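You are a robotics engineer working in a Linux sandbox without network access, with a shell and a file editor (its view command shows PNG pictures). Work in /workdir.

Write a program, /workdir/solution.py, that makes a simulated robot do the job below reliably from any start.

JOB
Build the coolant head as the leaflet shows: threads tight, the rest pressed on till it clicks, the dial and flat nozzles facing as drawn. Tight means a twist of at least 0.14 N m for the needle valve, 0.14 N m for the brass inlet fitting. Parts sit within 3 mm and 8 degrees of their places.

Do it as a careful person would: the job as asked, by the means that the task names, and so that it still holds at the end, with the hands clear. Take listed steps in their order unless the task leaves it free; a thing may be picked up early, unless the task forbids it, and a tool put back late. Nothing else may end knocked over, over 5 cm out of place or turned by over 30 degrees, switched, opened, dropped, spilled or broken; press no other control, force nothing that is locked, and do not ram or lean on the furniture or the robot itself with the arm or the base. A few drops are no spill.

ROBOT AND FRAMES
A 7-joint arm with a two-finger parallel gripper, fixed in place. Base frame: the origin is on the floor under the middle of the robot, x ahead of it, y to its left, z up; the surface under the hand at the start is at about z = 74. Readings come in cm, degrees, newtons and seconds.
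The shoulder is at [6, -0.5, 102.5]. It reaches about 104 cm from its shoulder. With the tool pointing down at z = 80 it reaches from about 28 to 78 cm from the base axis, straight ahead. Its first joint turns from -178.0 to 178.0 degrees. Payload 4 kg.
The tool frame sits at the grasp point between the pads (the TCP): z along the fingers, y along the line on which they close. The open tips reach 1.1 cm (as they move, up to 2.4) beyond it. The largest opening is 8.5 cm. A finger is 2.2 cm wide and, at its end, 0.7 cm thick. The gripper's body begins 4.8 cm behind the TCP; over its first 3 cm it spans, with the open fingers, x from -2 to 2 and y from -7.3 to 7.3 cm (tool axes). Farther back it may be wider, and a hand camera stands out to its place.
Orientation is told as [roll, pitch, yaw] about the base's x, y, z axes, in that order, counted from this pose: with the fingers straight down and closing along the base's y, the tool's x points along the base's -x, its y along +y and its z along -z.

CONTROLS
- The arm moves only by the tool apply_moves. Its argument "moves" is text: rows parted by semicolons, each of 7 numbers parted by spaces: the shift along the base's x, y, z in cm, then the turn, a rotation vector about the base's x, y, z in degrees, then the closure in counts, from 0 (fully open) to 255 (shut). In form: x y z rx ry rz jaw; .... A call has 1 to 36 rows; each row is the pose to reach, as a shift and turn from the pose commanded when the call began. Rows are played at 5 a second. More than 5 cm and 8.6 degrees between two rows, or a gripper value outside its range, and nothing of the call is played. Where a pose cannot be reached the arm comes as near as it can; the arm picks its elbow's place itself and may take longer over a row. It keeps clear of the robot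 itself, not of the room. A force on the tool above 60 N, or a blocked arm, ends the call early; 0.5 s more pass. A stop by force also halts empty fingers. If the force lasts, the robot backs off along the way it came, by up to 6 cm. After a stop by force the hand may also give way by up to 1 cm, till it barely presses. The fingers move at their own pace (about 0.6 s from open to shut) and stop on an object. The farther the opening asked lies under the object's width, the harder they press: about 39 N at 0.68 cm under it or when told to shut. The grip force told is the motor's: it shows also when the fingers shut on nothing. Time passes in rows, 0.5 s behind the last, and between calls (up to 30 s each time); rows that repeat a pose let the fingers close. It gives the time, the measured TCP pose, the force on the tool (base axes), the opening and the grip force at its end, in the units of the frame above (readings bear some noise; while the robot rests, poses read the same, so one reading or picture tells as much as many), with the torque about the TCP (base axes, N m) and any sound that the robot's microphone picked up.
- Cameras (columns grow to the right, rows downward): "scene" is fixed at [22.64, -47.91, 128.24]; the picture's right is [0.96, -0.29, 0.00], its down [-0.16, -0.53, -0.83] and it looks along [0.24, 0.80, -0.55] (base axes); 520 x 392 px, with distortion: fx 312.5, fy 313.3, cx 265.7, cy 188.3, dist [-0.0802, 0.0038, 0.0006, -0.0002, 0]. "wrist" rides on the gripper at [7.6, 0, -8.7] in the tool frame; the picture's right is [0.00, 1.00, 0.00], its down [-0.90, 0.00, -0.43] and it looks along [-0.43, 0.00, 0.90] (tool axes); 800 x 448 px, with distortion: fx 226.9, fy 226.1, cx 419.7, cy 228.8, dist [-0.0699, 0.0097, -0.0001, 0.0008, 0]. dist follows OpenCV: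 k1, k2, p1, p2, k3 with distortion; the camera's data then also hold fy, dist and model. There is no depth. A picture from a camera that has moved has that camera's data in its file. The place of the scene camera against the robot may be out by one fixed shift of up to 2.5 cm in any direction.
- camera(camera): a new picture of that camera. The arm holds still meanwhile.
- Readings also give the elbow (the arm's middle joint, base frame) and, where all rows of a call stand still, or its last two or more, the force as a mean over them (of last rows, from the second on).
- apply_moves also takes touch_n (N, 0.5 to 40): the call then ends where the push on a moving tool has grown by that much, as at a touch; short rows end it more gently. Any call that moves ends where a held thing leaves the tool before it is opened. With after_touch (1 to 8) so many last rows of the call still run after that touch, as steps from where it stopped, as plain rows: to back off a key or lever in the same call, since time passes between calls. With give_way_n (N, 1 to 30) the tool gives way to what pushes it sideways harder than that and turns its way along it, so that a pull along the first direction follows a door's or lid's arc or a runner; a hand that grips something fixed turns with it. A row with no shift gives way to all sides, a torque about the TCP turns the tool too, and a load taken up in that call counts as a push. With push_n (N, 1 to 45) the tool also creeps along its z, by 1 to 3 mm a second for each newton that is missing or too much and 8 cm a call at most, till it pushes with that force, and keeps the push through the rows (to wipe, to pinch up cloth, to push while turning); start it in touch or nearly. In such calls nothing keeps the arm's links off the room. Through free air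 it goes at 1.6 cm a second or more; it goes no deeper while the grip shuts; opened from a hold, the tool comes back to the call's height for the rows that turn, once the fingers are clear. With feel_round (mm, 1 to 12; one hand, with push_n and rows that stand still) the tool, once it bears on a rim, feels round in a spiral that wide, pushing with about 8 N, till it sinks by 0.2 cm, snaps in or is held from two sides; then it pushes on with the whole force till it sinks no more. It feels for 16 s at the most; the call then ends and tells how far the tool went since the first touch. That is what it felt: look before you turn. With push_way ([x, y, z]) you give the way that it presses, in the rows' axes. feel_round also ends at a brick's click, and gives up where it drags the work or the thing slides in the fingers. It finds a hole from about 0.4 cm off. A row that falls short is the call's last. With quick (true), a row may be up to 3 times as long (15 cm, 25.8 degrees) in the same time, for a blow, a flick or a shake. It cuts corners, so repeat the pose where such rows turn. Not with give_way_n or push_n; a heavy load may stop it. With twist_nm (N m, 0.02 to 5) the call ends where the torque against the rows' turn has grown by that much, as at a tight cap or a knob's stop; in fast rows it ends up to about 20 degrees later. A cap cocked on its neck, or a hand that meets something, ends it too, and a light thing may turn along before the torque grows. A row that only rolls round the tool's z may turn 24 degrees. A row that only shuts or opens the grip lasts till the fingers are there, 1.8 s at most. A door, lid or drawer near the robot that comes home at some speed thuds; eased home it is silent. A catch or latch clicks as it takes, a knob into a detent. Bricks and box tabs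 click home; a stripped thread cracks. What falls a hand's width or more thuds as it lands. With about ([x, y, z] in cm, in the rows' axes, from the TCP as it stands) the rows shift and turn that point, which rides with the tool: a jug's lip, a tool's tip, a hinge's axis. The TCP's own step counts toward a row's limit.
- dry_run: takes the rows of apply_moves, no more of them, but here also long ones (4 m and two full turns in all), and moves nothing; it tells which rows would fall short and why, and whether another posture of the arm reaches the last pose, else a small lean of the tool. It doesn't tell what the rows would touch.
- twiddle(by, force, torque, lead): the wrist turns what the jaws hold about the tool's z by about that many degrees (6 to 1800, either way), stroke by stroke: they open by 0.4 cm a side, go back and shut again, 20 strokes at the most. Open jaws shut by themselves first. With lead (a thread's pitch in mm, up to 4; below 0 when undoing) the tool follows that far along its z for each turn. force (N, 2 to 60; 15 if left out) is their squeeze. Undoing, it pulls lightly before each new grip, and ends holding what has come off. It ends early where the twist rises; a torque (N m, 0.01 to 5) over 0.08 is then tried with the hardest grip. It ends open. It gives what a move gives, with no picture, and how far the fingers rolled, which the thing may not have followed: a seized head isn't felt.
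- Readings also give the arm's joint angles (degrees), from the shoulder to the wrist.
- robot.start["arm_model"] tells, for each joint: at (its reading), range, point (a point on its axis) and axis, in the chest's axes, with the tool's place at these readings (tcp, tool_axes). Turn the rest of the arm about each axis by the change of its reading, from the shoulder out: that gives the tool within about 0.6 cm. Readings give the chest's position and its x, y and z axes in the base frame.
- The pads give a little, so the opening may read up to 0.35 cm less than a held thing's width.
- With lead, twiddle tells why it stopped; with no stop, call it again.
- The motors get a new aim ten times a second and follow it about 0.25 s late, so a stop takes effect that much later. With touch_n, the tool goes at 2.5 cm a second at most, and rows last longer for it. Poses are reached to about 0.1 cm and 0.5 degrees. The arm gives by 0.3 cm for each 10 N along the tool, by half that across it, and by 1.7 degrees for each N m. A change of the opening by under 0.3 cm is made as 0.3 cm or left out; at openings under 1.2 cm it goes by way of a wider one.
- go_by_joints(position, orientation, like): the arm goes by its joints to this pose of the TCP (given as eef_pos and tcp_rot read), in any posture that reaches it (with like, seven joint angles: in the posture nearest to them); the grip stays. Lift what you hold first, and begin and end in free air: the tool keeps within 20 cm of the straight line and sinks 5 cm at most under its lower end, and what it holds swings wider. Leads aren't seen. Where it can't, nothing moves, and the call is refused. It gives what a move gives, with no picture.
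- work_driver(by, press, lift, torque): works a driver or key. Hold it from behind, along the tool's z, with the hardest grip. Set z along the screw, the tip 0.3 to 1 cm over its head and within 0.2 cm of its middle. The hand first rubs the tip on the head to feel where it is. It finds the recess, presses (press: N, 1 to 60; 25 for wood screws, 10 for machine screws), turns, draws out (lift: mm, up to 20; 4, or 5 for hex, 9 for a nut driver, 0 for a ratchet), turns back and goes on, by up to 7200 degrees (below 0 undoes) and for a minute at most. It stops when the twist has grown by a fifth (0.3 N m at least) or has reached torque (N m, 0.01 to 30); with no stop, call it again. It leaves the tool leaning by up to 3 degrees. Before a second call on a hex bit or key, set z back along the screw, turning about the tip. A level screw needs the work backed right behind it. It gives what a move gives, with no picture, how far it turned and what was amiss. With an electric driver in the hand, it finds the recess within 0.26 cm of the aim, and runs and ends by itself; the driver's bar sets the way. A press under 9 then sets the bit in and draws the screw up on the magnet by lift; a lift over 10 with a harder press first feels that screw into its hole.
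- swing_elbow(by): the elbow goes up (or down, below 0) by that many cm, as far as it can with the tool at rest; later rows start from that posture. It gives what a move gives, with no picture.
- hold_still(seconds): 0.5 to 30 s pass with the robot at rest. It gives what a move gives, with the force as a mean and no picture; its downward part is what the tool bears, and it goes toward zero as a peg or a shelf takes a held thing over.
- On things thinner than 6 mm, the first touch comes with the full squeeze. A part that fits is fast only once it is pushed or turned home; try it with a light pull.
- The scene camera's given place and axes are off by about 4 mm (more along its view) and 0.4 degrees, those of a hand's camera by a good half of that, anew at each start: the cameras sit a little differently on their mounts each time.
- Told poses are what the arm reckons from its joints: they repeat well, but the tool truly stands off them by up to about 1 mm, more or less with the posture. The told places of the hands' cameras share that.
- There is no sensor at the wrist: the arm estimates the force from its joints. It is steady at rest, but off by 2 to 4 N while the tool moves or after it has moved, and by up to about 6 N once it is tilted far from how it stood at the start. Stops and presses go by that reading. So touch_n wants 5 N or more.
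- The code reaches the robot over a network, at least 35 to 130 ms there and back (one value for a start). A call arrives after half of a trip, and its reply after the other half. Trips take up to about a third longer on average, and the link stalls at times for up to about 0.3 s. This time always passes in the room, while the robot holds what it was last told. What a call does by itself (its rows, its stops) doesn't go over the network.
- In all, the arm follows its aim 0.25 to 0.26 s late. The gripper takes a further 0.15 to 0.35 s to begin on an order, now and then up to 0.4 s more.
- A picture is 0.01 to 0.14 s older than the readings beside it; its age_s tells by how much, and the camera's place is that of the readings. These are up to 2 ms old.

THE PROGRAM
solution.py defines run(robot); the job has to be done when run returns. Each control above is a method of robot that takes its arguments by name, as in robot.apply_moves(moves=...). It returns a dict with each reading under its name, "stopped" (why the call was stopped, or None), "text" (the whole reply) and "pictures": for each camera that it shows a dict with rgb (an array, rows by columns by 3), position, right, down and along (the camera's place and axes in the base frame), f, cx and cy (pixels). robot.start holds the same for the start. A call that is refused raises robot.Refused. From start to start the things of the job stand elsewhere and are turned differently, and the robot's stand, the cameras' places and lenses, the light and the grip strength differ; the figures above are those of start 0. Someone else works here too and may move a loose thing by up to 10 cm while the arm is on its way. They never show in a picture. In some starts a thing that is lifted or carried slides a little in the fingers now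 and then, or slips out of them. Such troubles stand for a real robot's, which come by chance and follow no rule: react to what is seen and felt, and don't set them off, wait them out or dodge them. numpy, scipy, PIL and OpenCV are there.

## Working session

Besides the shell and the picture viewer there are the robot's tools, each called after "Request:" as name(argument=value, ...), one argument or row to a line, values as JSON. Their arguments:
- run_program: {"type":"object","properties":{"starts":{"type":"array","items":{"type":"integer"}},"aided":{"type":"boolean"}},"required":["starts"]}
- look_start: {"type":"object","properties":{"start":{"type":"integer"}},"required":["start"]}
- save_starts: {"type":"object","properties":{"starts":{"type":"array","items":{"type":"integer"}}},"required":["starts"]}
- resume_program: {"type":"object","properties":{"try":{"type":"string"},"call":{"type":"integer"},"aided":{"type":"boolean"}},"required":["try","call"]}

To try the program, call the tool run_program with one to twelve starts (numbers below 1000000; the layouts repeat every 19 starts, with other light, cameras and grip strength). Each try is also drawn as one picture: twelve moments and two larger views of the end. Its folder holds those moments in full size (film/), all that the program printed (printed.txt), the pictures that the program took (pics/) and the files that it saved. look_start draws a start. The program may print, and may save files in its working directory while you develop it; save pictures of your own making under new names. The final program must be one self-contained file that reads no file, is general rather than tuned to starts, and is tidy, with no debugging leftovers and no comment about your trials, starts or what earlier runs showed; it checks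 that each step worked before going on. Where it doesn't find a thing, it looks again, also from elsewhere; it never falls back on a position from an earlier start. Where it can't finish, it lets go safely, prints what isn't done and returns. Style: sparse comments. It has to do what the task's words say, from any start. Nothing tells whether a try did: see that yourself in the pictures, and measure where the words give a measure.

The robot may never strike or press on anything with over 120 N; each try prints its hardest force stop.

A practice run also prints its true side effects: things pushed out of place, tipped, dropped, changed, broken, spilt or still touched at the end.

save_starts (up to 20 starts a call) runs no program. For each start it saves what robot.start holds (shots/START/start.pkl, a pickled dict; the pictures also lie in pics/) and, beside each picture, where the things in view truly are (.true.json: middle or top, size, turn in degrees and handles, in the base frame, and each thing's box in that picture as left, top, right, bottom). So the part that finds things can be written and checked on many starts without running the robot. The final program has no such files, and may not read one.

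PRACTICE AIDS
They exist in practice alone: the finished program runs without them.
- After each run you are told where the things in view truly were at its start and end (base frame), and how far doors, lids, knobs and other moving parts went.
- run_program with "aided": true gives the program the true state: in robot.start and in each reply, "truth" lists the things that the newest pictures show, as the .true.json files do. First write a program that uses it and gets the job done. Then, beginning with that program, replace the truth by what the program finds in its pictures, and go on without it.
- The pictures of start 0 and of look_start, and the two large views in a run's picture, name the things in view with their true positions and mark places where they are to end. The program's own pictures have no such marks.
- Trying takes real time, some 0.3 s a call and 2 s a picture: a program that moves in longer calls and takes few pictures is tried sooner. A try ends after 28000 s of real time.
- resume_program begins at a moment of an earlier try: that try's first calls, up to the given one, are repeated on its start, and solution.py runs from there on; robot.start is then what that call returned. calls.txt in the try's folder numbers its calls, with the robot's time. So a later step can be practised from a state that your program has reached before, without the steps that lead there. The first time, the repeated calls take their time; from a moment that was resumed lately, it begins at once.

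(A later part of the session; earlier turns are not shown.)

```bash
cd /workdir && wc -l src/* dev/* && cat src/a_geom.py
```

```text
  234 src/a_geom.py
  235 src/b_view.py
  157 src/c_arm.py
  314 src/d_bench.py
   95 src/e_plan.py
  199 src/f_grasp.py
   50 src/z_job.py
   74 dev/base.py
   29 dev/cam.py
   25 dev/dbg.py
   11 dev/e1.py
   32 dev/e2.py
   31 dev/e3.py
   14 dev/e4.py
   11 dev/e5.py
   21 dev/e6.py
   18 dev/e7.py
   19 dev/e8.py
    5 dev/e9.py
    1 dev/last.sh
   57 dev/lib.py
    1 dev/mk.sh
   66 dev/xp.py
 1699 total
"""Builds the coolant head: valves, inlet, stopper and gauge, hoses, nozzles."""
import functools
import itertools
import re

import cv2
import numpy as np
from scipy import ndimage
from scipy.optimize import least_squares, linear_sum_assignment
from scipy.spatial import ConvexHull
from scipy.spatial.transform import Rotation

# ---------------------------------------------------------------- geometry (cm, degrees)

X, Y, Z = np.eye(3)
FINGERS_DOWN = np.diag([-1.0, 1.0, -1.0])
FULL_GAP = 8.5


def unit(v):
    return np.asarray(v, float) / np.linalg.norm(v)


def spin(rotvec):
    return Rotation.from_rotvec(rotvec, degrees=True).as_matrix()


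def rotvec(R):
    return Rotation.from_matrix(R).as_rotvec(degrees=True)


def heading(az):
    return np.array([np.cos(np.radians(az)), np.sin(np.radians(az)), 0.0])


def azimuth(v):
    return float(np.degrees(np.arctan2(v[1], v[0])))


def wrap(a):
    return (a + 180.0) % 360.0 - 180.0


def angle(a, b):
    return float(np.degrees(np.arccos(np.clip(unit(a) @ unit(b), -1, 1))))


def turn_between(a, b):
    return float(np.degrees(np.arccos(np.clip((np.sum(a * b) - 1) / 2, -1, 1))))


def apart(a, b):
    return float(np.hypot(a[0] - b[0], a[1] - b[1]))


def aim(az, tilt=0.0, bank=0.0):
    """Tool axes with the camera on the side az; tilt swings the fingers towards az."""
    return spin(Z * az) @ spin(X * bank) @ spin(-Y * tilt) @ np.diag([1.0, -1.0, -1.0])


class Pose:
    def __init__(self, R, p):
        self.R, self.p = np.asarray(R, float), np.asarray(p, float)

    def __call__(self, points):
        return np.asarray(points, float) @ self.R.T + self.p

    def __mul__(self, other):
        return Pose(self.R @ other.R, self(other.p))

    def __add__(self, shift):
        return Pose(self.R, self.p + shift)

    def __sub__(self, shift):
        return Pose(self.R, self.p - shift)

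    def inv(self):
        return Pose(self.R.T, -self.R.T @ self.p)

    def turned(self, vec, about):
        R = spin(vec)
        return Pose(R @ self.R, R @ (self.p - about) + about)


def ring(r, z, n=20):
    a = np.arange(n) * 2 * np.pi / n
    return np.c_[r * np.cos(a), r * np.sin(a), np.full(n, z)]


def lathe(*profile):
    return np.vstack([ring(r, z) for z, r in profile])


def box(xs, ys, zs):
    return np.array(list(itertools.product(xs, ys, zs)), float)


def slab(*levels):
    """A box that may taper, from two levels of x0, x1, y0, y1, z."""
    return np.vstack([box(level[:2], level[2:4], level[4:]) for level in levels])


def skin(solid, step):
    """Points over the surface of a slab."""
    corners = solid.reshape(2, 2, 2, 3)
    shares = [np.linspace(0, 1, int(np.linalg.norm(np.diff(corners, axis=k), axis=-1).max() / step) + 2) for k in range(3)]
    points = np.einsum("ai,bj,ck,ijkx->abcx", *[np.c_[1 - s, s] for s in shares], corners)
    outer = np.ones(points.shape[:3], bool)
    outer[1:-1, 1:-1, 1:-1] = False
    return points[outer]


# ---------------------------------------------------------------- the kit and the gripper

RED, BRASS, ORANGE, BLUE, DARK, PALE, BENCH = range(7)


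class Kind:
    """A part as convex pieces; z runs up its axis from the end that goes in, x is its wide way.

    Lying on the bench its axis dips by lean, and it is gripped over the stretch zone, where it is width wide.
    Standing, it is gripped from crown upwards. It is home when depth deep in its seat.
    """

    def __init__(self, name, pieces, colour, zone, width, crown, depth, lean=0.0, flat=False):
        self.name, self.pieces, self.colour, self.crown = name, pieces, colour, crown
        self.zone, self.width, self.depth, self.lean, self.flat = zone, width, depth, lean, flat
        self.points = np.vstack([v for _, v in pieces])
        self.length = self.points[:, 2].max()
        self.middle = Z * self.length / 2
        self.colours = sorted({c for c, _ in pieces})
        self.mark = Z * np.mean([v[:, 2].mean() for c, v in pieces if c == colour])

    def surface(self):
        edges = np.vstack([v[ConvexHull(v).simplices[:, pair]] for _, v in self.pieces for pair in ([0, 1], [1, 2], [0, 2])])
        points = np.linspace(edges[:, 0], edges[:, 1], 20).reshape(-1, 3)
        return points[np.unique(np.round(points / 0.2), axis=0, return_index=True)[1]]


def hose(size, balls):
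    pieces = [(ORANGE, PEG), (ORANGE, lathe((1.6, 1.0), (3.0, 1.0)))]
    for z in 3.0 + 1.45 * np.arange(balls):
        pieces.append((BLUE, lathe((z, .75), (z + .3, 1.0), (z + .6, 1.0), (z + 1.0, .85), (z + 1.4, .55))))
    top = 3.0 + 1.45 * balls
    pieces.append((BLUE, lathe((top - .1, .75), (top + .05, .75))))
    pieces.append((BLUE, lathe((top, .55), (top + .8, .55), (top + .9, .47))))
    return Kind(f"{size} hose", pieces, BLUE, (2.0, 3.7), 2.0, top - 2.8, 1.6)


def nozzle(style, pieces, lean, flat=False):
    socket = (ORANGE, lathe((0, 1.03), (1.3, 1.03)))
    return Kind(f"{style} nozzle", [socket] + pieces, ORANGE, (-1.0, 1.3), 2.06, 0.0, 0.9, lean, flat)


def flare(half):
    return [(ORANGE, np.vstack([ring(1.0, 1.3), box((-half, half), (-.22, .22), (3.8,))]))]


PEG = lathe((0, .45), (.12, .55), (1.6, .55))
THREAD = (BRASS, lathe((0, .42), (.12, .53), (1.2, .53)))
DIAL = lathe((-1.1, 2.1), (1.1, 2.1))[:, [0, 2, 1]] + 5.0 * Z
VALVE = Kind("needle valve", [THREAD, (BRASS, lathe((1.2, .85), (1.95, .85))), (BRASS, lathe((1.95, .35), (2.6, .35))),
                              (RED, lathe((2.55, 1.3), (4.2, 1.3)))], RED, (2.55, 4.2), 2.6, 2.6, 1.2, -14.0)
INLET = Kind("inlet fitting", [THREAD, (BRASS, lathe((1.2, 1.3), (2.4, 1.3))),
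                               (BRASS, lathe((2.4, .68), (5.05, .68), (5.2, .6)))], BRASS, (3.4, 5.1), 1.45, 1.65, 1.2)
STOPPER = Kind("stopper", [(DARK, PEG), (DARK, lathe((1.6, 1.0), (3.1, 1.0)))], DARK, (2.0, 3.3), 2.0, 2.0, 1.6)
GAUGE = Kind("pressure gauge", [(BRASS, PEG), (BRASS, lathe((1.6, .76), (3.0, .76))), (DARK, DIAL)],
             BRASS, (4.1, 5.9), 4.2, 4.2, 1.6, flat=True)
HOSES = [hose("stub", 2), hose("short", 4), hose("medium", 6), hose("long", 8)]
NOZZLES = [nozzle("needle", [(ORANGE, lathe((1.3, 1.03), (2.2, .3))), (PALE, lathe((2.2, .14), (5.2, .14)))], 12.0),
           nozzle("round", [(ORANGE, lathe((1.3, 1.03), (3.3, .38)))], 16.0),
           nozzle("flat", flare(1.25), 16.0, True),
           nozzle("fan", flare(2.4), 16.0, True)]
KIT = [VALVE] * 4 + [INLET, STOPPER, GAUGE] + HOSES + NOZZLES


def resting(kind, x, y, az, lean, ground):
    """Pose of a part on the ground, its mark at x, y and its axis towards az, dipping by lean."""
    R = spin(Z * az) @ spin(Y * lean) @ np.array([[0.0, 0, 1], [1, 0, 0], [0, 1, 0]])
    p = np.array([x, y, 0.0]) - R @ kind.mark
    p[2] = ground - (kind.points @ R[2]).min()
    return Pose(R, p)


class Fixture:
    """A drilled block; the origin is the middle of its top and y runs along it."""

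    def __init__(self, size, holes, extras=()):
        width, length, self.height = size
        self.holes = np.array([(x, y, 0.0) for x, y, _ in holes])
        self.radii = [r for _, _, r in holes]
        self.solids = [box((-width / 2, width / 2), (-length / 2, length / 2), (-self.height, 0)), *extras]


ROW = 8.1 - 5.4 * np.arange(5)
MANIFOLD = Fixture((8.2, 31.6, 3.5), [(0, 13.5, .58)] + [(-2.3, y, .58) for y in ROW[:4]] + [(-2.3, ROW[4], .96)]
                   + [(2.3, y, .96) for y in ROW],
                   [box((-3, 3), (15.8 * end, 18 * end), (-3.5, -3.05)) for end in (1, -1)]
                   + [lathe((-3.1, .5), (-2.65, .5)) + [x, y, 0] for x in (-1.8, 1.8) for y in (-16.9, 16.9)])
VALVE_BLOCK = Fixture((11, 16, 2.4), [(x, y, .62) for x in (-3, 3) for y in (-5.5, 0, 5.5)])
HOSE_BLOCK = Fixture((6, 25, 2.4), [(0, y, .62) for y in 4.8 * np.arange(-2, 3)])


def tip_reach(gap):
    return float(np.sqrt(5.75 ** 2 - (gap / 2 - 0.55) ** 2) - 3.3)


def hand_pieces(gap):
    """The gripper as slabs in the tool frame: the fingers' ends, then their links and the palm, then the rest."""
    h, t = gap / 2, tip_reach(gap)
    knuckle = 6.25 + 0.12 * gap
    finger = [slab((-1.1, 1.1, h, h + .72, t), (-1.1, 1.1, h, h + .72, t - 3.75)),
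              slab((-.8, .8, h + .5, h + 1.15, t - 1.0), (-1.0, 1.0, h + .3, h + 1.3, t - 3.9)),
              slab((-1.2, 1.2, h + .3, h + 1.3, t - 3.6), (-1.4, 1.4, h + .2, h + 3.1, t - 4.6)),
              slab((-1.4, 1.4, h + .2, h + 3.1, t - 4.6), (-1.5, 1.5, h + .2, h + 3.3, t - 5.6)),
              slab((-1.4, 1.4, h + 2.0, h + 3.1, t - 5.0), (-1.5, 1.5, knuckle - 2, knuckle, -6.5)),
              slab((-1.5, 1.5, knuckle - 3, knuckle, -6.5), (-1.5, 1.5, 2.0, knuckle, -8.6)),
              slab((-2.0, 2.0, h + .2, h + 1.3, t - 4.0), (-2.0, 2.0, .7, 2.0, -7.7))]
    return [v * [1, side, 1] for v in finger for side in (1, -1)] + [
        slab((-2.0, 2.0, -2.2, 2.2, -5.8), (-3.7, 3.7, -4.0, 4.0, -9.0)),
        slab((-3.8, 3.8, -3.8, 3.8, -9.0), (-3.8, 3.8, -3.8, 3.8, -21.0)),
        slab((-5.4, -3.0, -1.6, 1.6, -7.7), (-5.4, -3.0, -1.6, 1.6, -11.5)),
        slab((6.2, 9.0, -1.4, 1.4, -8.1), (3.5, 10.2, -1.4, 1.4, -12.5)),
        slab((3.0, 8.3, -4.6, 4.6, -13.6), (3.0, 8.3, -4.6, 4.6, -16.8)),
        slab((-4.0, 4.0, -4.0, 4.0, -21.0), (-4.8, 4.8, -4.8, 4.8, -35.0))]


@functools.lru_cache(maxsize=None)
def hand_skin(gap):
    """Surface points of the fingers' ends, and of the rest of the gripper."""
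    pieces = hand_pieces(gap)
    return (np.vstack([skin(v, 0.3) for v in pieces[:4]]),
            np.vstack([skin(v, 0.7) for v in pieces[4:14]] + [skin(v, 1.2) for v in pieces[14:]]))
```

```bash
cd /workdir && cat src/b_view.py src/c_arm.py
```

```text
# ---------------------------------------------------------------- pictures

def ramp(v, low, high):
    return np.clip((v - low) / (high - low), 0, 1)


def chroma(rgb):
    im = cv2.GaussianBlur(rgb.astype(np.float32), (0, 0), 0.6) + 6
    return np.log(im[..., 0] / im[..., 1]), np.log(im[..., 1] / im[..., 2]), im.mean(-1)


def disc(radius):
    return cv2.getStructuringElement(cv2.MORPH_ELLIPSE, (2 * radius + 1,) * 2)


def peaks(image, least, radius):
    """Indices of the local maxima above a level, highest first."""
    i, j = np.nonzero((image > least) & (image == cv2.dilate(image, disc(radius))))
    order = np.argsort(-image[i, j])
    return i[order], j[order]


class Eye:
    """What has been learnt about a camera: its seat on the mount and the bench's colour in it."""

    def __init__(self):
        self.shift, self.turn, self.bench = np.zeros(3), np.zeros(3), None

    def learn_bench(self, views):
        found = []
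        for view in views:
            u, v, grey = chroma(view.rgb)
            wood = (u > .09) & (u < .36) & (v > .1) & (v < .4) & (grey > 50)
            found.append(np.c_[u[wood], v[wood], grey[wood]])
        self.bench = np.median(np.vstack(found), 0)


class View:
    def __init__(self, picture, eye, tool=None, gap=FULL_GAP):
        self.rgb, self.eye, self.tool, self.gap = np.asarray(picture["rgb"]), eye, tool, gap
        axes = np.array([picture[k] for k in ("right", "down", "along")]).T
        self.told = Pose(Rotation.from_matrix(axes).as_matrix(), picture["position"])
        self.focal = np.array([picture["f"], picture.get("fy", picture["f"])])
        self.centre = np.array([picture["cx"], picture["cy"]])
        self.dist = np.array(picture.get("dist", np.zeros(5)), float)
        self.size = np.array(self.rgb.shape[1::-1])
        self.reseat()

    def reseat(self):
        self.cam = self.told * Pose(spin(self.eye.turn), self.eye.shift)

    def project(self, points, cam=None):
        cam = cam or self.cam
        q = (np.asarray(points, float) - cam.p) @ cam.R
        xy = q[..., :2] / np.maximum(q[..., 2:], 1e-3)
        xy *= np.minimum(1, 4 / np.maximum(np.linalg.norm(xy, axis=-1, keepdims=True), 1e-9))
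        x, y = xy[..., 0], xy[..., 1]
        k1, k2, p1, p2, k3 = self.dist
        r = x * x + y * y
        g = 1 + r * (k1 + r * (k2 + r * k3))
        bent = np.stack([x * g + 2 * p1 * x * y + p2 * (r + 2 * x * x), y * g + p1 * (r + 2 * y * y) + 2 * p2 * x * y], -1)
        return bent * self.focal + self.centre

    def on_plane(self, uv, z):
        K = np.array([[self.focal[0], 0, self.centre[0]], [0, self.focal[1], self.centre[1]], [0, 0, 1]])
        xy = cv2.undistortPoints(np.asarray(uv, float).reshape(-1, 1, 2), K, self.dist)[:, 0]
        rays = np.c_[xy, np.ones(len(xy))] @ self.cam.R.T
        return self.cam.p + rays * (z - self.cam.p[2]) / np.minimum(rays[:, 2:], -1e-3)

    def sample(self, image, points):
        uv = self.project(points)
        return ndimage.map_coordinates(image, [uv[..., 1], uv[..., 0]], order=1, mode="nearest")

    def scale(self, point):
        """Pixels per cm at a point."""
        return self.focal[0] / np.linalg.norm(point - self.cam.p, axis=-1)

    def cover(self, solids, grow=0):
        """Mask of the pixels that convex solids cover."""
        mask = np.zeros(self.rgb.shape[:2], np.uint8)
        for solid in solids:
            mesh = skin(solid, 1.5) if len(solid) == 8 else solid
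            mesh = mesh[(mesh - self.cam.p) @ self.cam.R[:, 2] > 0.5]
            if len(mesh) > 2:
                cv2.fillConvexPoly(mask, cv2.convexHull(np.round(self.project(mesh) * 8).astype(np.int32)), 1, 8, 3)
        return (cv2.dilate(mask, disc(grow)) if grow else mask) > 0

    def hand(self):
        return self.cover([self.tool(v) for v in hand_pieces(self.gap)[:15]], 4)

    def shows(self, points, rim=6):
        uv = np.round(self.project(points)).astype(int)
        inside = ((uv >= rim) & (uv < self.size - rim)).all(-1)
        uv = np.clip(uv, 0, self.size - 1)
        return inside & ~self.hand[uv[..., 1], uv[..., 0]]

    def light(self):
        return self.rgb[..., 1].astype(np.float32) + self.rgb[..., 2] + 20

    def maps(self):
        """How much each pixel looks like each of the kit's colours, and like the bench."""
        u, v, grey = chroma(self.rgb)
        u, v, grey = u - self.eye.bench[0], v - self.eye.bench[1], grey / self.eye.bench[2]
        reddish = ramp(.27 * u - v, -.06, .06)
        yellowish = ramp(.32 * v + .12 - u, -.06, .06)
        unblue = ramp(v, -.5, -.36)
        warmth = (u + v + self.eye.bench[:2].sum()) * grey
        return np.stack([
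            ramp(u, .15, .65) * reddish,
            ramp(v, .08, .36) * yellowish,
            ramp(u, .1, .42) * (1 - reddish) * (1 - yellowish),
            ramp(-v, .28, .6),
            ramp(-grey, -.8, -.55) * ramp(-warmth, -.17, -.06) * unblue * ramp(-u, -.2, -.1),
            ramp(-(u + v), .1, .26) * unblue * ramp(-u, 0, .06) * ramp(grey, .55, .8),
            ramp(-np.hypot(u, v), -.15, -.08) * ramp(grey, .25, .38)], -1).astype(np.float32)

    def spots(self, z, step=0.2):
        """Dark round spots on a bright ground, as points in the plane z."""
        span = np.arange(-42, 42, step)
        grid = [self.cam.p[0], self.cam.p[1], z] + np.stack(np.meshgrid(span, span, [0.0]), -1)[:, :, 0]
        light = np.log(np.maximum(self.sample(self.light, grid), 20))
        hoop = disc(7) - np.pad(disc(6), 1)
        depth = cv2.erode(cv2.GaussianBlur(light, (0, 0), 0.8), hoop) - cv2.GaussianBlur(light, (0, 0), 2.2)
        found = grid[peaks(depth, 0.12, 8)]
        return found[self.shows(found)][:60]

    def hole(self, point, radius):
        """The pixel at the middle of a dark circle near a point, if its edge is seen all round."""
        spokes = ring(1.0, 0.0, 32)
        if not self.shows(point + 1.4 * radius * spokes).all() or unit(self.cam.p - point)[2] < 0.55:
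            return None
        span = np.arange(-.6, .61, .06)
        tries = point + np.stack(np.meshgrid(span, span, [0.0]), -1).reshape(-1, 1, 3)
        edge = np.log(self.sample(self.light, tries + spokes * (radius + .13)) / self.sample(self.light, tries + spokes * (radius - .13)))
        score = np.minimum(edge, 0.4).mean(1)
        if not score.max() > 0.15:
            return None
        point, radii = tries[score.argmax(), 0], radius + np.arange(-.25, .251, .01)
        basis = np.c_[spokes[:, :2], np.ones(32)]
        for _ in range(2):
            rise = np.maximum(np.gradient(self.sample(self.light, point + spokes[:, None] * radii[:, None]), axis=1), 0) ** 3
            found = rise @ radii / (rise.sum(1) + 1e-9)
            circle = np.linalg.lstsq(basis, found, rcond=None)[0]
            point = point + [circle[0], circle[1], 0]
        return self.project(point) if np.std(basis @ circle - found) < 0.04 else None


class Patch:
    """A window of a view, round some points, in which a drawn part is compared with the picture."""

    def __init__(self, view, kind, points, hidden, held=False):
        self.view, self.kind = view, kind
        uv, self.scale = view.project(points), view.scale(points.mean(0))
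        self.low = np.clip(np.floor(uv.min(0) - 0.9 * self.scale - 2), 0, view.size - 2).astype(int)
        high = np.clip(np.ceil(uv.max(0) + 0.9 * self.scale + 2), self.low + 2, view.size).astype(int)
        self.step = 2 if self.scale > 14 else 3
        self.shape = tuple(high - self.low)
        window = np.s_[self.low[1]:high[1], self.low[0]:high[0]]
        self.seen = view.maps[window][..., kind.colours]
        self.weight = np.full(self.seen.shape, self.scale ** -0.5, np.float32)
        self.weight[view.hand[window]] *= [float(held and c not in (DARK, PALE)) for c in kind.colours]
        self.weight[hidden[window]] = 0
        if PALE in kind.colours:
            self.weight[..., kind.colours.index(PALE)] *= 0.5
        if kind is GAUGE:
            face = view.maps[window][..., PALE] * view.cover([points], 2)[window]
            self.seen[..., 1] = np.minimum(self.seen[..., 1] + face, 1)

    def draw(self, pose):
        kind, k = self.kind, self.step
        world = pose(kind.points)
        uv = np.round(((self.view.project(world) - self.low + .5) * k - .5) * 16).astype(np.int32)
        far = np.linalg.norm(world - self.view.cam.p, axis=1)
        ends = np.cumsum([0] + [len(v) for _, v in kind.pieces])
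        canvas = np.zeros((self.shape[1] * k, self.shape[0] * k, 3), np.uint8)
        for i in np.argsort([-far[a:b].mean() for a, b in zip(ends, ends[1:])]):
            paint = [255 * (c == kind.colours.index(kind.pieces[i][0])) for c in range(3)]
            cv2.fillConvexPoly(canvas, cv2.convexHull(uv[ends[i]:ends[i + 1]]), paint, cv2.LINE_AA, 4)
        small = cv2.resize(canvas.astype(np.float32), self.shape, interpolation=cv2.INTER_AREA)
        return cv2.GaussianBlur(small, (0, 0), 0.7)[..., :len(kind.colours)] / 255

    def misfit(self, pose, blur=0.0):
        error = (self.draw(pose) - self.seen) * self.weight
        return (cv2.GaussianBlur(error, (0, 0), blur) if blur else error).ravel()

    def centred(self, pose):
        """The pose moved level to where its drawing lies best on the picture."""
        reach, mark = int(1.3 * self.scale), pose(self.kind.mark)
        worth = np.pad((2 * self.seen - 0.8) * self.weight ** 2, ((reach, reach), (reach, reach), (0, 0)))
        shift = np.array(cv2.minMaxLoc(cv2.matchTemplate(worth, self.draw(pose), cv2.TM_CCORR))[3]) - reach
        return pose + (self.view.on_plane(self.view.project(mark) + shift, mark[2])[0] - mark)

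    def sums(self, pose):
        """Overlap of drawing and picture, the drawing, the picture near it, and the drawing were all in sight."""
        drawn = self.draw(pose)
        near = cv2.dilate(drawn.max(-1), disc(int(0.5 * self.scale) + 1))[..., None] > 0.3
        d, s = drawn * self.weight, self.seen * self.weight
        return np.array([(d * s).sum(), (d * d).sum(), (s * s * near).sum(), (drawn * drawn).sum() / self.scale])


class Match:
    """How well pictures bear out a pose: likeness from 0 to 1, the share in sight, and how much it explains."""

    def __init__(self, patches, pose):
        both, drawn, seen, whole = sum((patch.sums(pose) for patch in patches), np.full(4, 1e-6))
        self.pose, self.likeness, self.sight = pose, 2 * both / (drawn + seen + 0.5), drawn / (whole + 0.5)
        self.gain = 2 * both - drawn


def fit(patches, make, start, steps, slack, blurs=(2.0, 0.0)):
    """Gauss-Newton on the parameters of the pose make(); slack is the spread allowed about the start."""
    x, steps, stiff = np.array(start, float), np.array(steps, float), 0.06 / np.array(slack, float)

    def residual(x, blur):
        pose = make(x)
        return np.concatenate([patch.misfit(pose, blur) for patch in patches] + [(x - start) * stiff])

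    for blur in blurs:
        r = residual(x, blur)
        for _ in range(8):
            J = np.array([residual(x + d, blur) - residual(x - d, blur) for d in np.diag(steps)], float).T / 2
            move = np.clip(-np.linalg.solve(J.T @ J + 1e-6 * np.eye(len(x)), J.T @ r), -15, 15)
            tries = [(x + move * steps * f, residual(x + move * steps * f, blur)) for f in (1.6, 1.0, 0.4)]
            new, r_new = min(tries, key=lambda t: t[1] @ t[1])
            if r_new @ r_new >= r @ r:
                break
            x, r = new, r_new
            if np.abs(move).max() < 0.1:
                break
    return Match(patches, make(x))


# ---------------------------------------------------------------- the arm

class Trouble(Exception):
    """A step did not work out."""


class Chain:
    """Kinematics from the robot's own description of its joints."""

    def __init__(self, start, tool):
        model = start["arm_model"]
        chest = Pose(np.array(start["chest axes"]).T, start["chest position"])
        self.home, self.limits, self.tool = np.radians(model["at"]), np.radians(model["range"]), tool
        self.points = chest(model["point"])
        self.axes = np.array([unit(chest.R @ a) for a in model["axis"]])
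        self.shoulder = np.r_[self.points[0, :2], self.points[1, 2]]
        joints = [self.shoulder, self.points[3], self.points[5], tool.p]
        self.upper, self.fore, self.palm = np.linalg.norm(np.diff(joints, axis=0), axis=1)

    def forward(self, q):
        """For rows of joint angles: the tool's place and axes, and the joints' places and axes."""
        R, t, points, axes = np.tile(np.eye(3), (len(q), 1, 1)), np.zeros((len(q), 3)), [], []
        for j in range(7):
            points.append(R @ self.points[j] + t)
            axes.append(R @ self.axes[j])
            R = R @ Rotation.from_rotvec(np.outer(q[:, j] - self.home[j], self.axes[j])).as_matrix()
            t = points[-1] - R @ self.points[j]
        return R @ self.tool.p + t, R @ self.tool.R, np.stack(points, 1), np.stack(axes, 1)

    def solve(self, pose, q):
        """Rows of joint angles brought to a pose, and which of them got there."""
        for _ in range(30):
            p, R, points, axes = self.forward(q)
            error = np.c_[(pose.p - p) / 30, Rotation.from_matrix(pose.R @ R.transpose(0, 2, 1)).as_rotvec()]
            there = np.linalg.norm(error, axis=1) < 0.003
            if there.all():
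                break
            Jt = np.concatenate([np.cross(axes, p[:, None] - points) / 30, axes], 2)
            dq = (Jt @ np.linalg.solve(Jt.transpose(0, 2, 1) @ Jt + 1e-3 * np.eye(6), error[..., None]))[..., 0]
            dq *= np.minimum(1, 0.5 / (np.abs(dq).max(1, keepdims=True) + 1e-9))
            q = np.clip(q + dq, self.limits[:, 0] + .06, self.limits[:, 1] - .06)
        return q, there

    def postures(self, poses, near):
        """Joint angles for the first pose from which the others follow, the most comfortable first."""
        spread = np.random.default_rng(0).uniform(-1, 1, (90, 7)) * np.radians([40, 20, 50, 30, 160, 60, 170])
        q = np.vstack([np.radians([azimuth(poses[-1].p - self.shoulder), 35, 0, 85, 0, 60, 0]) + spread, near])
        q[:5, 1:] = np.radians([[45, 0, 80, 0, 55, twist] for twist in (-140, -70, 0, 70, 140)])
        q[:5, 0] = np.radians(azimuth(poses[-1].p - self.shoulder))
        strain = np.zeros(len(q))
        for k, pose in enumerate(poses[::-1]):
            new, there = self.solve(pose, q)
            used = (new - self.limits.mean(1)) / (np.ptp(self.limits, axis=1) / 2)
            strain = np.maximum(strain, (used ** 8).sum(1) + .5 * new[:, 2] ** 2 + .06 * new[:, 4] ** 2
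                                + .5 * np.exp(-(new[:, 5] / .25) ** 2) + .15 * (new[:, 5] < 0) + bool(k) * ((new - q) ** 2).sum(1))
            q, strain = new[there], strain[there]
            if not len(q):
                break
        return q[np.argsort(strain + 0.015 * ((q - near) ** 2).sum(1))]

    def ease(self, pose):
        """Roughly how many degrees the tightest joint has left at a pose."""
        wrist = pose.p - self.palm * pose.R[:, 2]
        span = np.linalg.norm(wrist - self.shoulder)
        if not 20 < span < self.upper + self.fore - 0.3:
            return -99.0
        n = (wrist - self.shoulder) / span
        along = (self.upper ** 2 - self.fore ** 2 + span ** 2) / (2 * span)
        up, side = unit(Z - n * n[2]), unit([n[1], -n[0], 0])
        swing = np.radians([[0], [-20], [20], [-40], [40]])
        uppers = along * n + np.sqrt(self.upper ** 2 - along ** 2) * (np.cos(swing) * up + np.sin(swing) * side)
        fores = (wrist - self.shoulder - uppers) / self.fore
        bend = angle(fores[0], uppers[0])
        flex = np.degrees(np.arccos(np.clip(fores @ pose.R[:, 2], -1, 1)))
        limits = np.degrees(self.limits[:, 1])
        return float(min(limits[5] - flex.min() - 3, limits[3] - bend - 2, (bend - 9) * 1.2))


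def between(a, b, step, turn):
    """Poses along the straight way from a to b, without a."""
    vec = rotvec(b.R @ a.R.T)
    n = int(max(1, np.ceil(np.linalg.norm(b.p - a.p) / step), np.ceil(np.linalg.norm(vec) / turn)))
    return [Pose(spin(vec * k / n) @ a.R, a.p + (b.p - a.p) * k / n) for k in range(1, n + 1)]


def closure(gap):
    return int(round(np.interp(gap, [0, 1.8, 2.66, 4.22, FULL_GAP], [255, 200, 175, 130, 0])))


class Arm:
    """The robot's calls; pose is where the tool is measured to be, goal where it is told to be."""

    def __init__(self, robot):
        self.robot, self.eye, self.clicked = robot, Eye(), False
        self.note(robot.start)
        self.jaw, self.goal = 0, self.pose
        self.chain = Chain(robot.start, self.pose)

    def note(self, reply):
        R = Rotation.from_euler("xyz", reply["tcp_rot"], degrees=True).as_matrix() @ FINGERS_DOWN
        self.reply, self.pose, self.gap = reply, Pose(R, reply["eef_pos"]), reply["finger_gap"]
        self.joints, self.stopped = np.radians(reply["joint angles"]), reply.get("stopped")
        self.clicked |= bool(re.search("heard.*(snap|click)", reply["text"]))

    def said(self, *phrases):
        return any(phrase in self.reply["text"].lower() for phrase in phrases)

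    def near(self, pose, shift, turn):
        return np.linalg.norm(pose.p - self.pose.p) < shift and turn_between(pose.R, self.pose.R) < turn

    def play(self, poses, **options):
        """One call of rows; False if it stopped or fell short."""
        rows = [np.r_[pose.p - self.goal.p, rotvec(pose.R @ self.goal.R.T)] for pose in poses]
        moves = "; ".join(" ".join(f"{v:.3f}" for v in row) + f" {self.jaw}" for row in rows)
        self.note(self.robot.apply_moves(moves=moves, **options))
        done = not self.stopped and not self.said("out of reach")
        self.goal = poses[-1] if done and "push_n" not in options else self.pose
        return done

    def slide(self, *way, step=2.0, turn=6.0, **options):
        rows = [row for a, b in zip((self.goal,) + way, way) for row in between(a, b, step, turn)]
        return all(self.play(rows[k:k + 20], **options) for k in range(0, len(rows), 20))

    def settle(self, pose):
        """In free air: takes out what is left between the commanded and the measured pose."""
        for _ in range(2):
            if not self.near(pose, 0.15, 0.8):
                self.goal = self.pose
                self.slide(pose)
        return self.near(pose, 0.3, 1.6)

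    def jump(self, pose, posture):
        angles = Rotation.from_matrix(pose.R @ FINGERS_DOWN).as_euler("xyz", degrees=True)
        try:
            self.note(self.robot.go_by_joints(position=pose.p.tolist(), orientation=angles.tolist(),
                                              like=np.degrees(posture).tolist()))
        except self.robot.Refused:
            self.stopped = None
            return False
        there = not self.stopped and self.near(pose, 0.6, 2.5)
        self.goal = pose if there else self.pose
        return there

    def fingers(self, gap):
        if closure(gap) != self.jaw:
            self.jaw = closure(gap)
            self.play([self.goal] * 3)

    def twiddle(self, **options):
        self.note(self.robot.twiddle(**options))
        self.goal, self.jaw = self.pose, closure(self.gap)
        return abs(self.reply.get("fingers rolled", 0.0))

    def look(self):
        return View(self.robot.camera(camera="wrist")["pictures"]["wrist"], self.eye, self.pose, self.gap)
```

```bash
cd /workdir && cat src/d_bench.py
```

```text
# ---------------------------------------------------------------- what is on the bench

CELL, CELLS = 0.15, 1500
NOTHING = -1000.0


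class Part:
    """A part with its pose; propped if it may lean on something, seat once it is in one."""

    def __init__(self, kind, pose, views=(), propped=False):
        self.kind, self.pose, self.views, self.propped = kind, pose, list(views), propped
        self.seat, self.held, self.fast, self.lost, self.tried = None, None, False, False, []

    @property
    def middle(self):
        return self.pose(self.kind.middle)

    @property
    def lying(self):
        return abs(self.pose.R[2, 2]) < 0.75

    def solids(self):
        return [self.pose(v) for _, v in self.kind.pieces]


class Relief:
    """Heights of what stands on the bench, grown by several margins."""

    def __init__(self, bench, heights):
        self.bench, self.heights, self.layers = bench, heights, []
        for k in range(1, 11):
            heights = cv2.dilate(heights, disc(1) if k % 2 == 0 else np.ones((3, 3), np.uint8))
            if k in (1, 2, 3, 5, 10):
                self.layers.insert(0, (k * CELL, heights))

    def room(self, points):
        """The widest margin that all the points keep."""
        cells = self.bench.cells(points)
        return next((m for m, layer in self.layers if (points[..., 2] > layer[cells] + 0.7 * m).all()), 0.0)

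    def clear(self, points):
        return points[..., 2].min() > self.bench.table + 3.0 and \
            (points[..., 2] > self.layers[0][1][self.bench.cells(points)] + 1.2).all()


def match_holes(holes, spots):
    """The pose that puts most of a hole pattern on the spots, and which holes it puts there."""
    a, b = holes[:, 0] + 1j * holes[:, 1], spots[:, 0] + 1j * spots[:, 1]
    da, db = a[:, None] - a, b[:, None] - b
    i, j, k, m = np.nonzero((np.abs(np.abs(da)[..., None, None] - np.abs(db)) < 0.45) & np.triu(np.abs(da) > 9)[..., None, None])
    if not len(i):
        return None, np.zeros(len(a), bool)
    turn = np.exp(1j * np.angle(db[k, m] / da[i, j]))
    shift = (b[k] + b[m] - turn * (a[i] + a[j])) / 2
    miss = np.abs((turn[:, None] * a + shift[:, None])[..., None] - b).min(-1)
    best = np.minimum(miss, 0.7).sum(1).argmin()
    pose = Pose(spin(Z * np.degrees(np.angle(turn[best]))), [shift[best].real, shift[best].imag, spots[0, 2]])
    return pose, miss[best] < 0.5


def sightings(fixture, pose, views):
    found = [(k, hole, view.hole(pose(hole), radius)) for k, view in enumerate(views)
             for hole, radius in zip(fixture.holes, fixture.radii)]
    return [sighting for sighting in found if sighting[2] is not None]


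class Bench:
    def __init__(self, shoulder, table):
        self.shoulder, self.table = shoulder, table
        self.origin = shoulder[:2] - CELL * CELLS / 2
        self.floor = np.full((CELLS, CELLS), table + 17, np.float32)
        self.usable = np.zeros((CELLS, CELLS), bool)
        self.manifold, self.fixtures, self.parts, self.cached = None, [], [], {}

    def cells(self, points):
        index = np.clip(((points[..., :2] - self.origin) / CELL + 0.5).astype(int), 0, CELLS - 1)
        return index[..., 0], index[..., 1]

    def grid(self, every):
        span = np.arange(0, CELLS, every) * CELL
        return np.stack(np.meshgrid(self.origin[0] + span, self.origin[1] + span, [self.table], indexing="ij"), -1)[:, :, 0]

    def stamp(self, heights, solid):
        (i0, i1), (j0, j1) = self.cells(np.array([solid.min(0), solid.max(0)]))
        xy = self.origin + CELL * np.stack(np.mgrid[i0:i1 + 1, j0:j1 + 1], -1)
        faces = ConvexHull(solid).equations
        up = faces[:, 2] > -1e-6
        level = -(xy @ faces[:, :2].T + faces[:, 3]) / np.where(up, np.maximum(faces[:, 2], 1e-6), faces[:, 2])
        top, window = level[..., up].min(-1), heights[i0:i1 + 1, j0:j1 + 1]
        window[:] = np.where(top >= level[..., ~up].max(-1), np.maximum(window, top), window)

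    def others(self, *skip):
        return [part for part in self.parts if part not in skip and not part.held and not part.lost]

    def relief(self, *skip):
        parts = self.others(*skip)
        key = (id(self.floor), *[part.pose.p.tobytes() for part in parts])
        if key not in self.cached:
            heights = self.floor.copy()
            for solid in (solid for part in parts for solid in part.solids()):
                self.stamp(heights, solid)
            self.cached = {**dict(list(self.cached.items())[-2:]), key: Relief(self, heights)}
        return self.cached[key]

    def ground(self, point):
        return max(self.table, float(self.floor[self.cells(point)]))

    def find_manifold(self, view):
        pose, hits = match_holes(MANIFOLD.holes, view.spots(self.table + MANIFOLD.height))
        if hits.sum() >= 10 and hits[0]:
            self.manifold = pose

    def calibrate(self, views):
        """Fits the manifold's pose and the hand camera's seat to the ports as all the views show them."""
        eye = views[0].eye
        for _ in range(2):
            seen, start = sightings(MANIFOLD, self.manifold, views), self.manifold
            if len(seen) < 25:
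                raise Trouble("the manifold's ports are not seen clearly")

            def pose(x):
                return Pose(spin(Z * x[9]) @ start.R, start.p + x[6:9])

            def residual(x):
                sway, ports = x[10:].reshape(-1, 3), pose(x)
                cams = [view.told * Pose(spin(x[3:6]), x[:3]) + d for view, d in zip(views, sway)]
                return np.concatenate([views[k].project(ports(hole), cams[k]) - uv for k, hole, uv in seen] + [3 * x[10:], .3 * x[:6]])

            x = least_squares(residual, np.r_[eye.shift, eye.turn, np.zeros(4 + 3 * len(views))], loss="soft_l1", f_scale=0.3).x
            eye.shift, eye.turn, self.manifold = x[:3], x[3:6], pose(x)
            for view in views:
                view.reseat()
        self.table = self.manifold.p[2] - MANIFOLD.height

    def agreed(self, views, colour, points):
        """How much the views that show some points see a colour there."""
        shown = np.array([view.shows(points) * view.scale(points) ** 2 for view in views])
        seen = np.array([view.sample(view.maps[..., colour], points) for view in views])
        return ((seen * shown).sum(0) / (shown.sum(0) + 10)).astype(np.float32)

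    def find_blocks(self, views):
        """Finds the two storage blocks by their holes, and the hoses that stand in one."""
        top = self.table + HOSE_BLOCK.height
        grid = self.grid(3)[60:-60, 60:-60] + Z * 6.0
        hoses = grid[peaks(cv2.GaussianBlur(self.agreed(views, BLUE, grid), (0, 0), 1.5), 0.55, 6)][:8] * [1, 1, 0] + Z * top
        spots = np.vstack([view.spots(top) for view in views])
        close = np.linalg.norm(spots[:, None] - spots, axis=-1) < 0.45
        local = np.abs(self.manifold.inv()(spots))
        chosen = (close.sum(1) >= 3) & (close.argmax(1) == np.arange(len(spots))) & ((local[:, 0] > 5) | (local[:, 1] > 17))
        spots = (close @ spots / close.sum(1, keepdims=True))[chosen]
        self.fixtures, standing = [(MANIFOLD, self.manifold)], []
        for fixture, points in ((VALVE_BLOCK, spots), (HOSE_BLOCK, np.vstack([spots, hoses]))):
            rough, hits = match_holes(fixture.holes, points)
            if hits.sum() < len(hits) - 1:
                continue
            face = skin(fixture.solids[0] * [.8, .95, 0], 1.0)
            rough = min((rough + rough.R[:, 1] * k * np.ptp(fixture.holes[:2, 1]) for k in (0, -1, 1)),
                        key=lambda pose: self.agreed(views, BENCH, pose(face)).mean())
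            seen = sightings(fixture, rough, views)

            def pose(x):
                return Pose(spin(Z * x[2]) @ rough.R, rough.p + [x[0], x[1], 0])

            x = least_squares(lambda x: np.concatenate([views[k].project(pose(x)(hole)) - uv for k, hole, uv in seen] + [.3 * x]),
                              np.zeros(3), loss="soft_l1", f_scale=0.3).x
            self.fixtures.append((fixture, pose(x)))
            for hole in pose(x)(fixture.holes):
                levels = np.arange(2.0, 16.0, 0.2)
                blue = self.agreed(views, BLUE, hole + levels[:, None] * Z) > 0.72
                if blue[:12].mean() > 0.8:
                    kind = min(HOSES, key=lambda k: abs(k.length - k.depth - levels[0] - 0.2 * blue.sum()))
                    standing.append(Part(kind, Pose(np.eye(3), hole - Z * kind.depth), views))
        return standing

    def map_surroundings(self, views, least):
        """Heights of the fixtures, of strange things at least that wide, and of walls beyond the bench."""
        every = 4
        grid, step = self.grid(every), CELL * every

        def votes(points):
            return sum((view.sample(view.maps[..., BENCH], points) > 0.5) & view.shows(points) for view in views)

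        bare = (votes(grid) >= 2).astype(np.uint8)
        labels = ndimage.label(cv2.morphologyEx(bare, cv2.MORPH_OPEN, disc(3)))[0]
        outline = cv2.convexHull(cv2.findNonZero((labels == np.bincount(labels[labels > 0]).argmax()).astype(np.uint8)))
        bench = cv2.fillConvexPoly(np.zeros_like(bare), outline, 1)
        near = (np.linalg.norm(grid[..., :2] - self.shoulder[:2], axis=-1) < 55).astype(np.uint8)
        open_air = cv2.fillConvexPoly(np.zeros_like(bare), cv2.convexHull(cv2.findNonZero(bench | near)), 1)

        fixed = np.full((CELLS, CELLS), NOTHING, np.float32)
        for solid in (pose(solid) for fixture, pose in self.fixtures for solid in fixture.solids):
            self.stamp(fixed, solid)
        known = fixed.copy()
        for solid in (solid for part in self.others() for solid in part.solids()):
            self.stamp(known, solid)
        known = cv2.dilate((known[::every, ::every] > 0).astype(np.uint8), disc(2))
        strange = cv2.morphologyEx(cv2.erode(bench, disc(3)) & (1 - bare) & (1 - known), cv2.MORPH_OPEN, disc(int(least / 2 / step)))

        heights = np.where(cv2.dilate(open_air, disc(14)) > 0, NOTHING, self.table + 70).astype(np.float32)
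        i, j = np.nonzero(strange)
        for level in np.arange(2.0, 32.0, 2.0):
            heights[i, j] = self.table + level
            hidden = votes(grid[i, j] + Z * level) < 2
            i, j = i[hidden], j[hidden]

        def fine(coarse):
            return np.roll(np.kron(coarse, np.ones((every, every), coarse.dtype)), -every // 2, (0, 1))

        self.floor, self.cached = np.maximum(fixed, fine(cv2.dilate(heights, disc(1)))), {}
        self.usable = fine(bench & (1 - cv2.dilate(strange, disc(1)))) > 0

    def in_sight(self, view, point):
        ray = point + np.arange(1.0, 30.0, 0.4)[:, None] * unit(view.cam.p - point)
        return bool(view.shows(point, 12)) and (ray[:, 2] > self.floor[self.cells(ray)]).all()

    def clutter(self, view, kind, point, *skip):
        """Mask of the pixels that say nothing about a part at a point: what is before it, or coloured like it."""
        solids = []
        for part in self.others(*skip):
            before = view.scale(part.middle) > view.scale(point)
            solids += [part.pose(v) for c, v in part.kind.pieces if before or c in kind.colours]
        for fixture, pose in self.fixtures:
            low, high = fixture.solids[0][[0, -1]]
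            beyond, cam = [np.r_[p - high, low - p] for p in (pose.inv()(point), pose.inv()(view.cam.p))]
            if cam[beyond.argmax()] < 0:
                solids.append(pose(fixture.solids[0]))
            if DARK in kind.colours:
                solids += [pose(solid) for solid in fixture.solids[1:]]
            if DARK in kind.colours or (BRASS in kind.colours and fixture is MANIFOLD):
                solids += [pose(hole + ring(1.05, 0.0)) for hole in fixture.holes]
        return view.cover(solids, 1)

    def patches(self, kind, points, views, *skip):
        return [Patch(view, kind, points, self.clutter(view, kind, points.mean(0), *skip)) for view in views]

    def best_views(self, views, point, most):
        views = [view for view in views if self.in_sight(view, point)]
        return sorted(views, key=lambda view: -view.scale(point) * unit(view.cam.p - point)[2])[:most]

    def candidates(self, kind, views, most):
        """Places where the views agree on a part's colour that nothing known accounts for."""
        usable = self.usable[::2, ::2]
        grid = self.grid(2)
        grid[..., 2] = np.maximum(self.floor[::2, ::2], self.table) + 1.0
        points, total, weight = grid[usable], 0.0, 10.0
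        for view in views:
            fresh = view.maps[..., kind.colour] * ~self.clutter(view, kind, view.cam.p - Z)
            shown = view.shows(points) * view.scale(points) ** 2
            total, weight = total + view.sample(fresh, points) * shown, weight + shown
        score = np.zeros(usable.shape, np.float32)
        score[usable] = total / weight
        return grid[peaks((cv2.GaussianBlur(score, (0, 0), 2.2) - cv2.GaussianBlur(score, (0, 0), 8)) * usable, 0.08, 8)][:most]

    def rest(self, kind, patches, start, ground):
        """Fits a part that rests freely on level ground."""
        axis = start.R[:, 2]
        lean = kind.lean if abs(axis[2]) < 0.75 else -90 * np.sign(axis[2])
        return fit(patches, lambda x: resting(kind, *x, lean, ground),
                   [*start(kind.mark)[:2], azimuth(start.R[:, 0]) - 90], [.04, .04, 1], [3, 3, 60])

    def lean(self, kind, patches, start):
        """Fits a part that may be raised or tilted."""
        mark = start(kind.mark)
        across = start.R[:, 0] if abs(start.R[2, 2]) < 0.75 else X
        return fit(patches, lambda x: start.turned(across * x[3] + np.cross(start.R[:, 2], across) * x[4], mark) + x[:3],
                   np.zeros(5), [.04, .04, .04, 1, 1], [2, 2, .5, 12, 40], (1.0, 0.0))

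    def identify(self, kind, spot, views):
        """The best fit of a kind of part at a spot, lying or standing."""
        reach = max(kind.mark[2], kind.length - kind.mark[2]) + 0.8
        patches = self.patches(kind, spot + lathe((-1.0, reach), (1.5, reach)), self.best_views(views, spot, 3))
        ways = [(az, kind.lean) for az in range(0, 360, 15)]
        if kind.length < 6:
            ways += [(az, lean) for lean in (-90, 90) for az in range(0, 180, 30 if kind.flat else 180)]
        starts = [patch.centred(resting(kind, *spot[:2], *way, spot[2] - 1.0)) for patch in patches[:1] for way in ways]
        starts.sort(key=lambda pose: sum(np.square(patch.misfit(pose, 1.0)).sum() for patch in patches))
        starts = [pose for k, pose in enumerate(starts) if all(angle(pose.R[:, 2], other.R[:, 2]) > 25 for other in starts[:k])]
        return max((self.rest(kind, patches, start, spot[2] - 1.0) for start in starts[:3]),
                   key=lambda match: match.gain, default=Match([], None))

    def place(self, kind, pose, views):
        """A new part at a fitted pose, fitted freely if it touches something."""
        part = Part(kind, pose, self.best_views(views, pose(kind.mark) + Z * 0.5, 5))
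        points = pose(kind.points)
        part.propped = self.relief().room(points) < 0.25 or points[:, 2].min() > self.table + 0.2
        if part.propped:
            patches = self.patches(kind, points, part.views)
            leaning = self.lean(kind, patches, pose)
            if leaning.likeness > Match(patches, pose).likeness + 0.03:
                part.pose = leaning.pose
        self.parts.append(part)
        return part

    def search(self, kinds, views):
        """Looks for these parts in the views; returns the kinds that it did not find."""
        missing = []
        for kind in (k for k in (*HOSES[::-1], VALVE, GAUGE, INLET, STOPPER) for _ in range(kinds.count(k))):
            matches = [self.identify(kind, spot, views) for spot in self.candidates(kind, views, 4)]
            best = max(matches, key=lambda match: match.likeness * min(1, 2 * match.sight), default=None)
            if best and best.likeness > 0.68:
                self.place(kind, best.pose, views)
            else:
                missing.append(kind)
        nozzles = [kind for kind in kinds if kind in NOZZLES]
        spots = self.candidates(nozzles[0], views, len(nozzles) + 1) if nozzles else []
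        matches = [[self.identify(kind, spot, views) for kind in nozzles] for spot in spots]
        if matches:
            for i, j in zip(*linear_sum_assignment([[match.likeness for match in row] for row in matches], maximize=True)):
                if matches[i][j].likeness > 0.68:
                    self.place(nozzles[j], matches[i][j].pose, views)
                    nozzles[j] = None
        return missing + [kind for kind in nozzles if kind]
```

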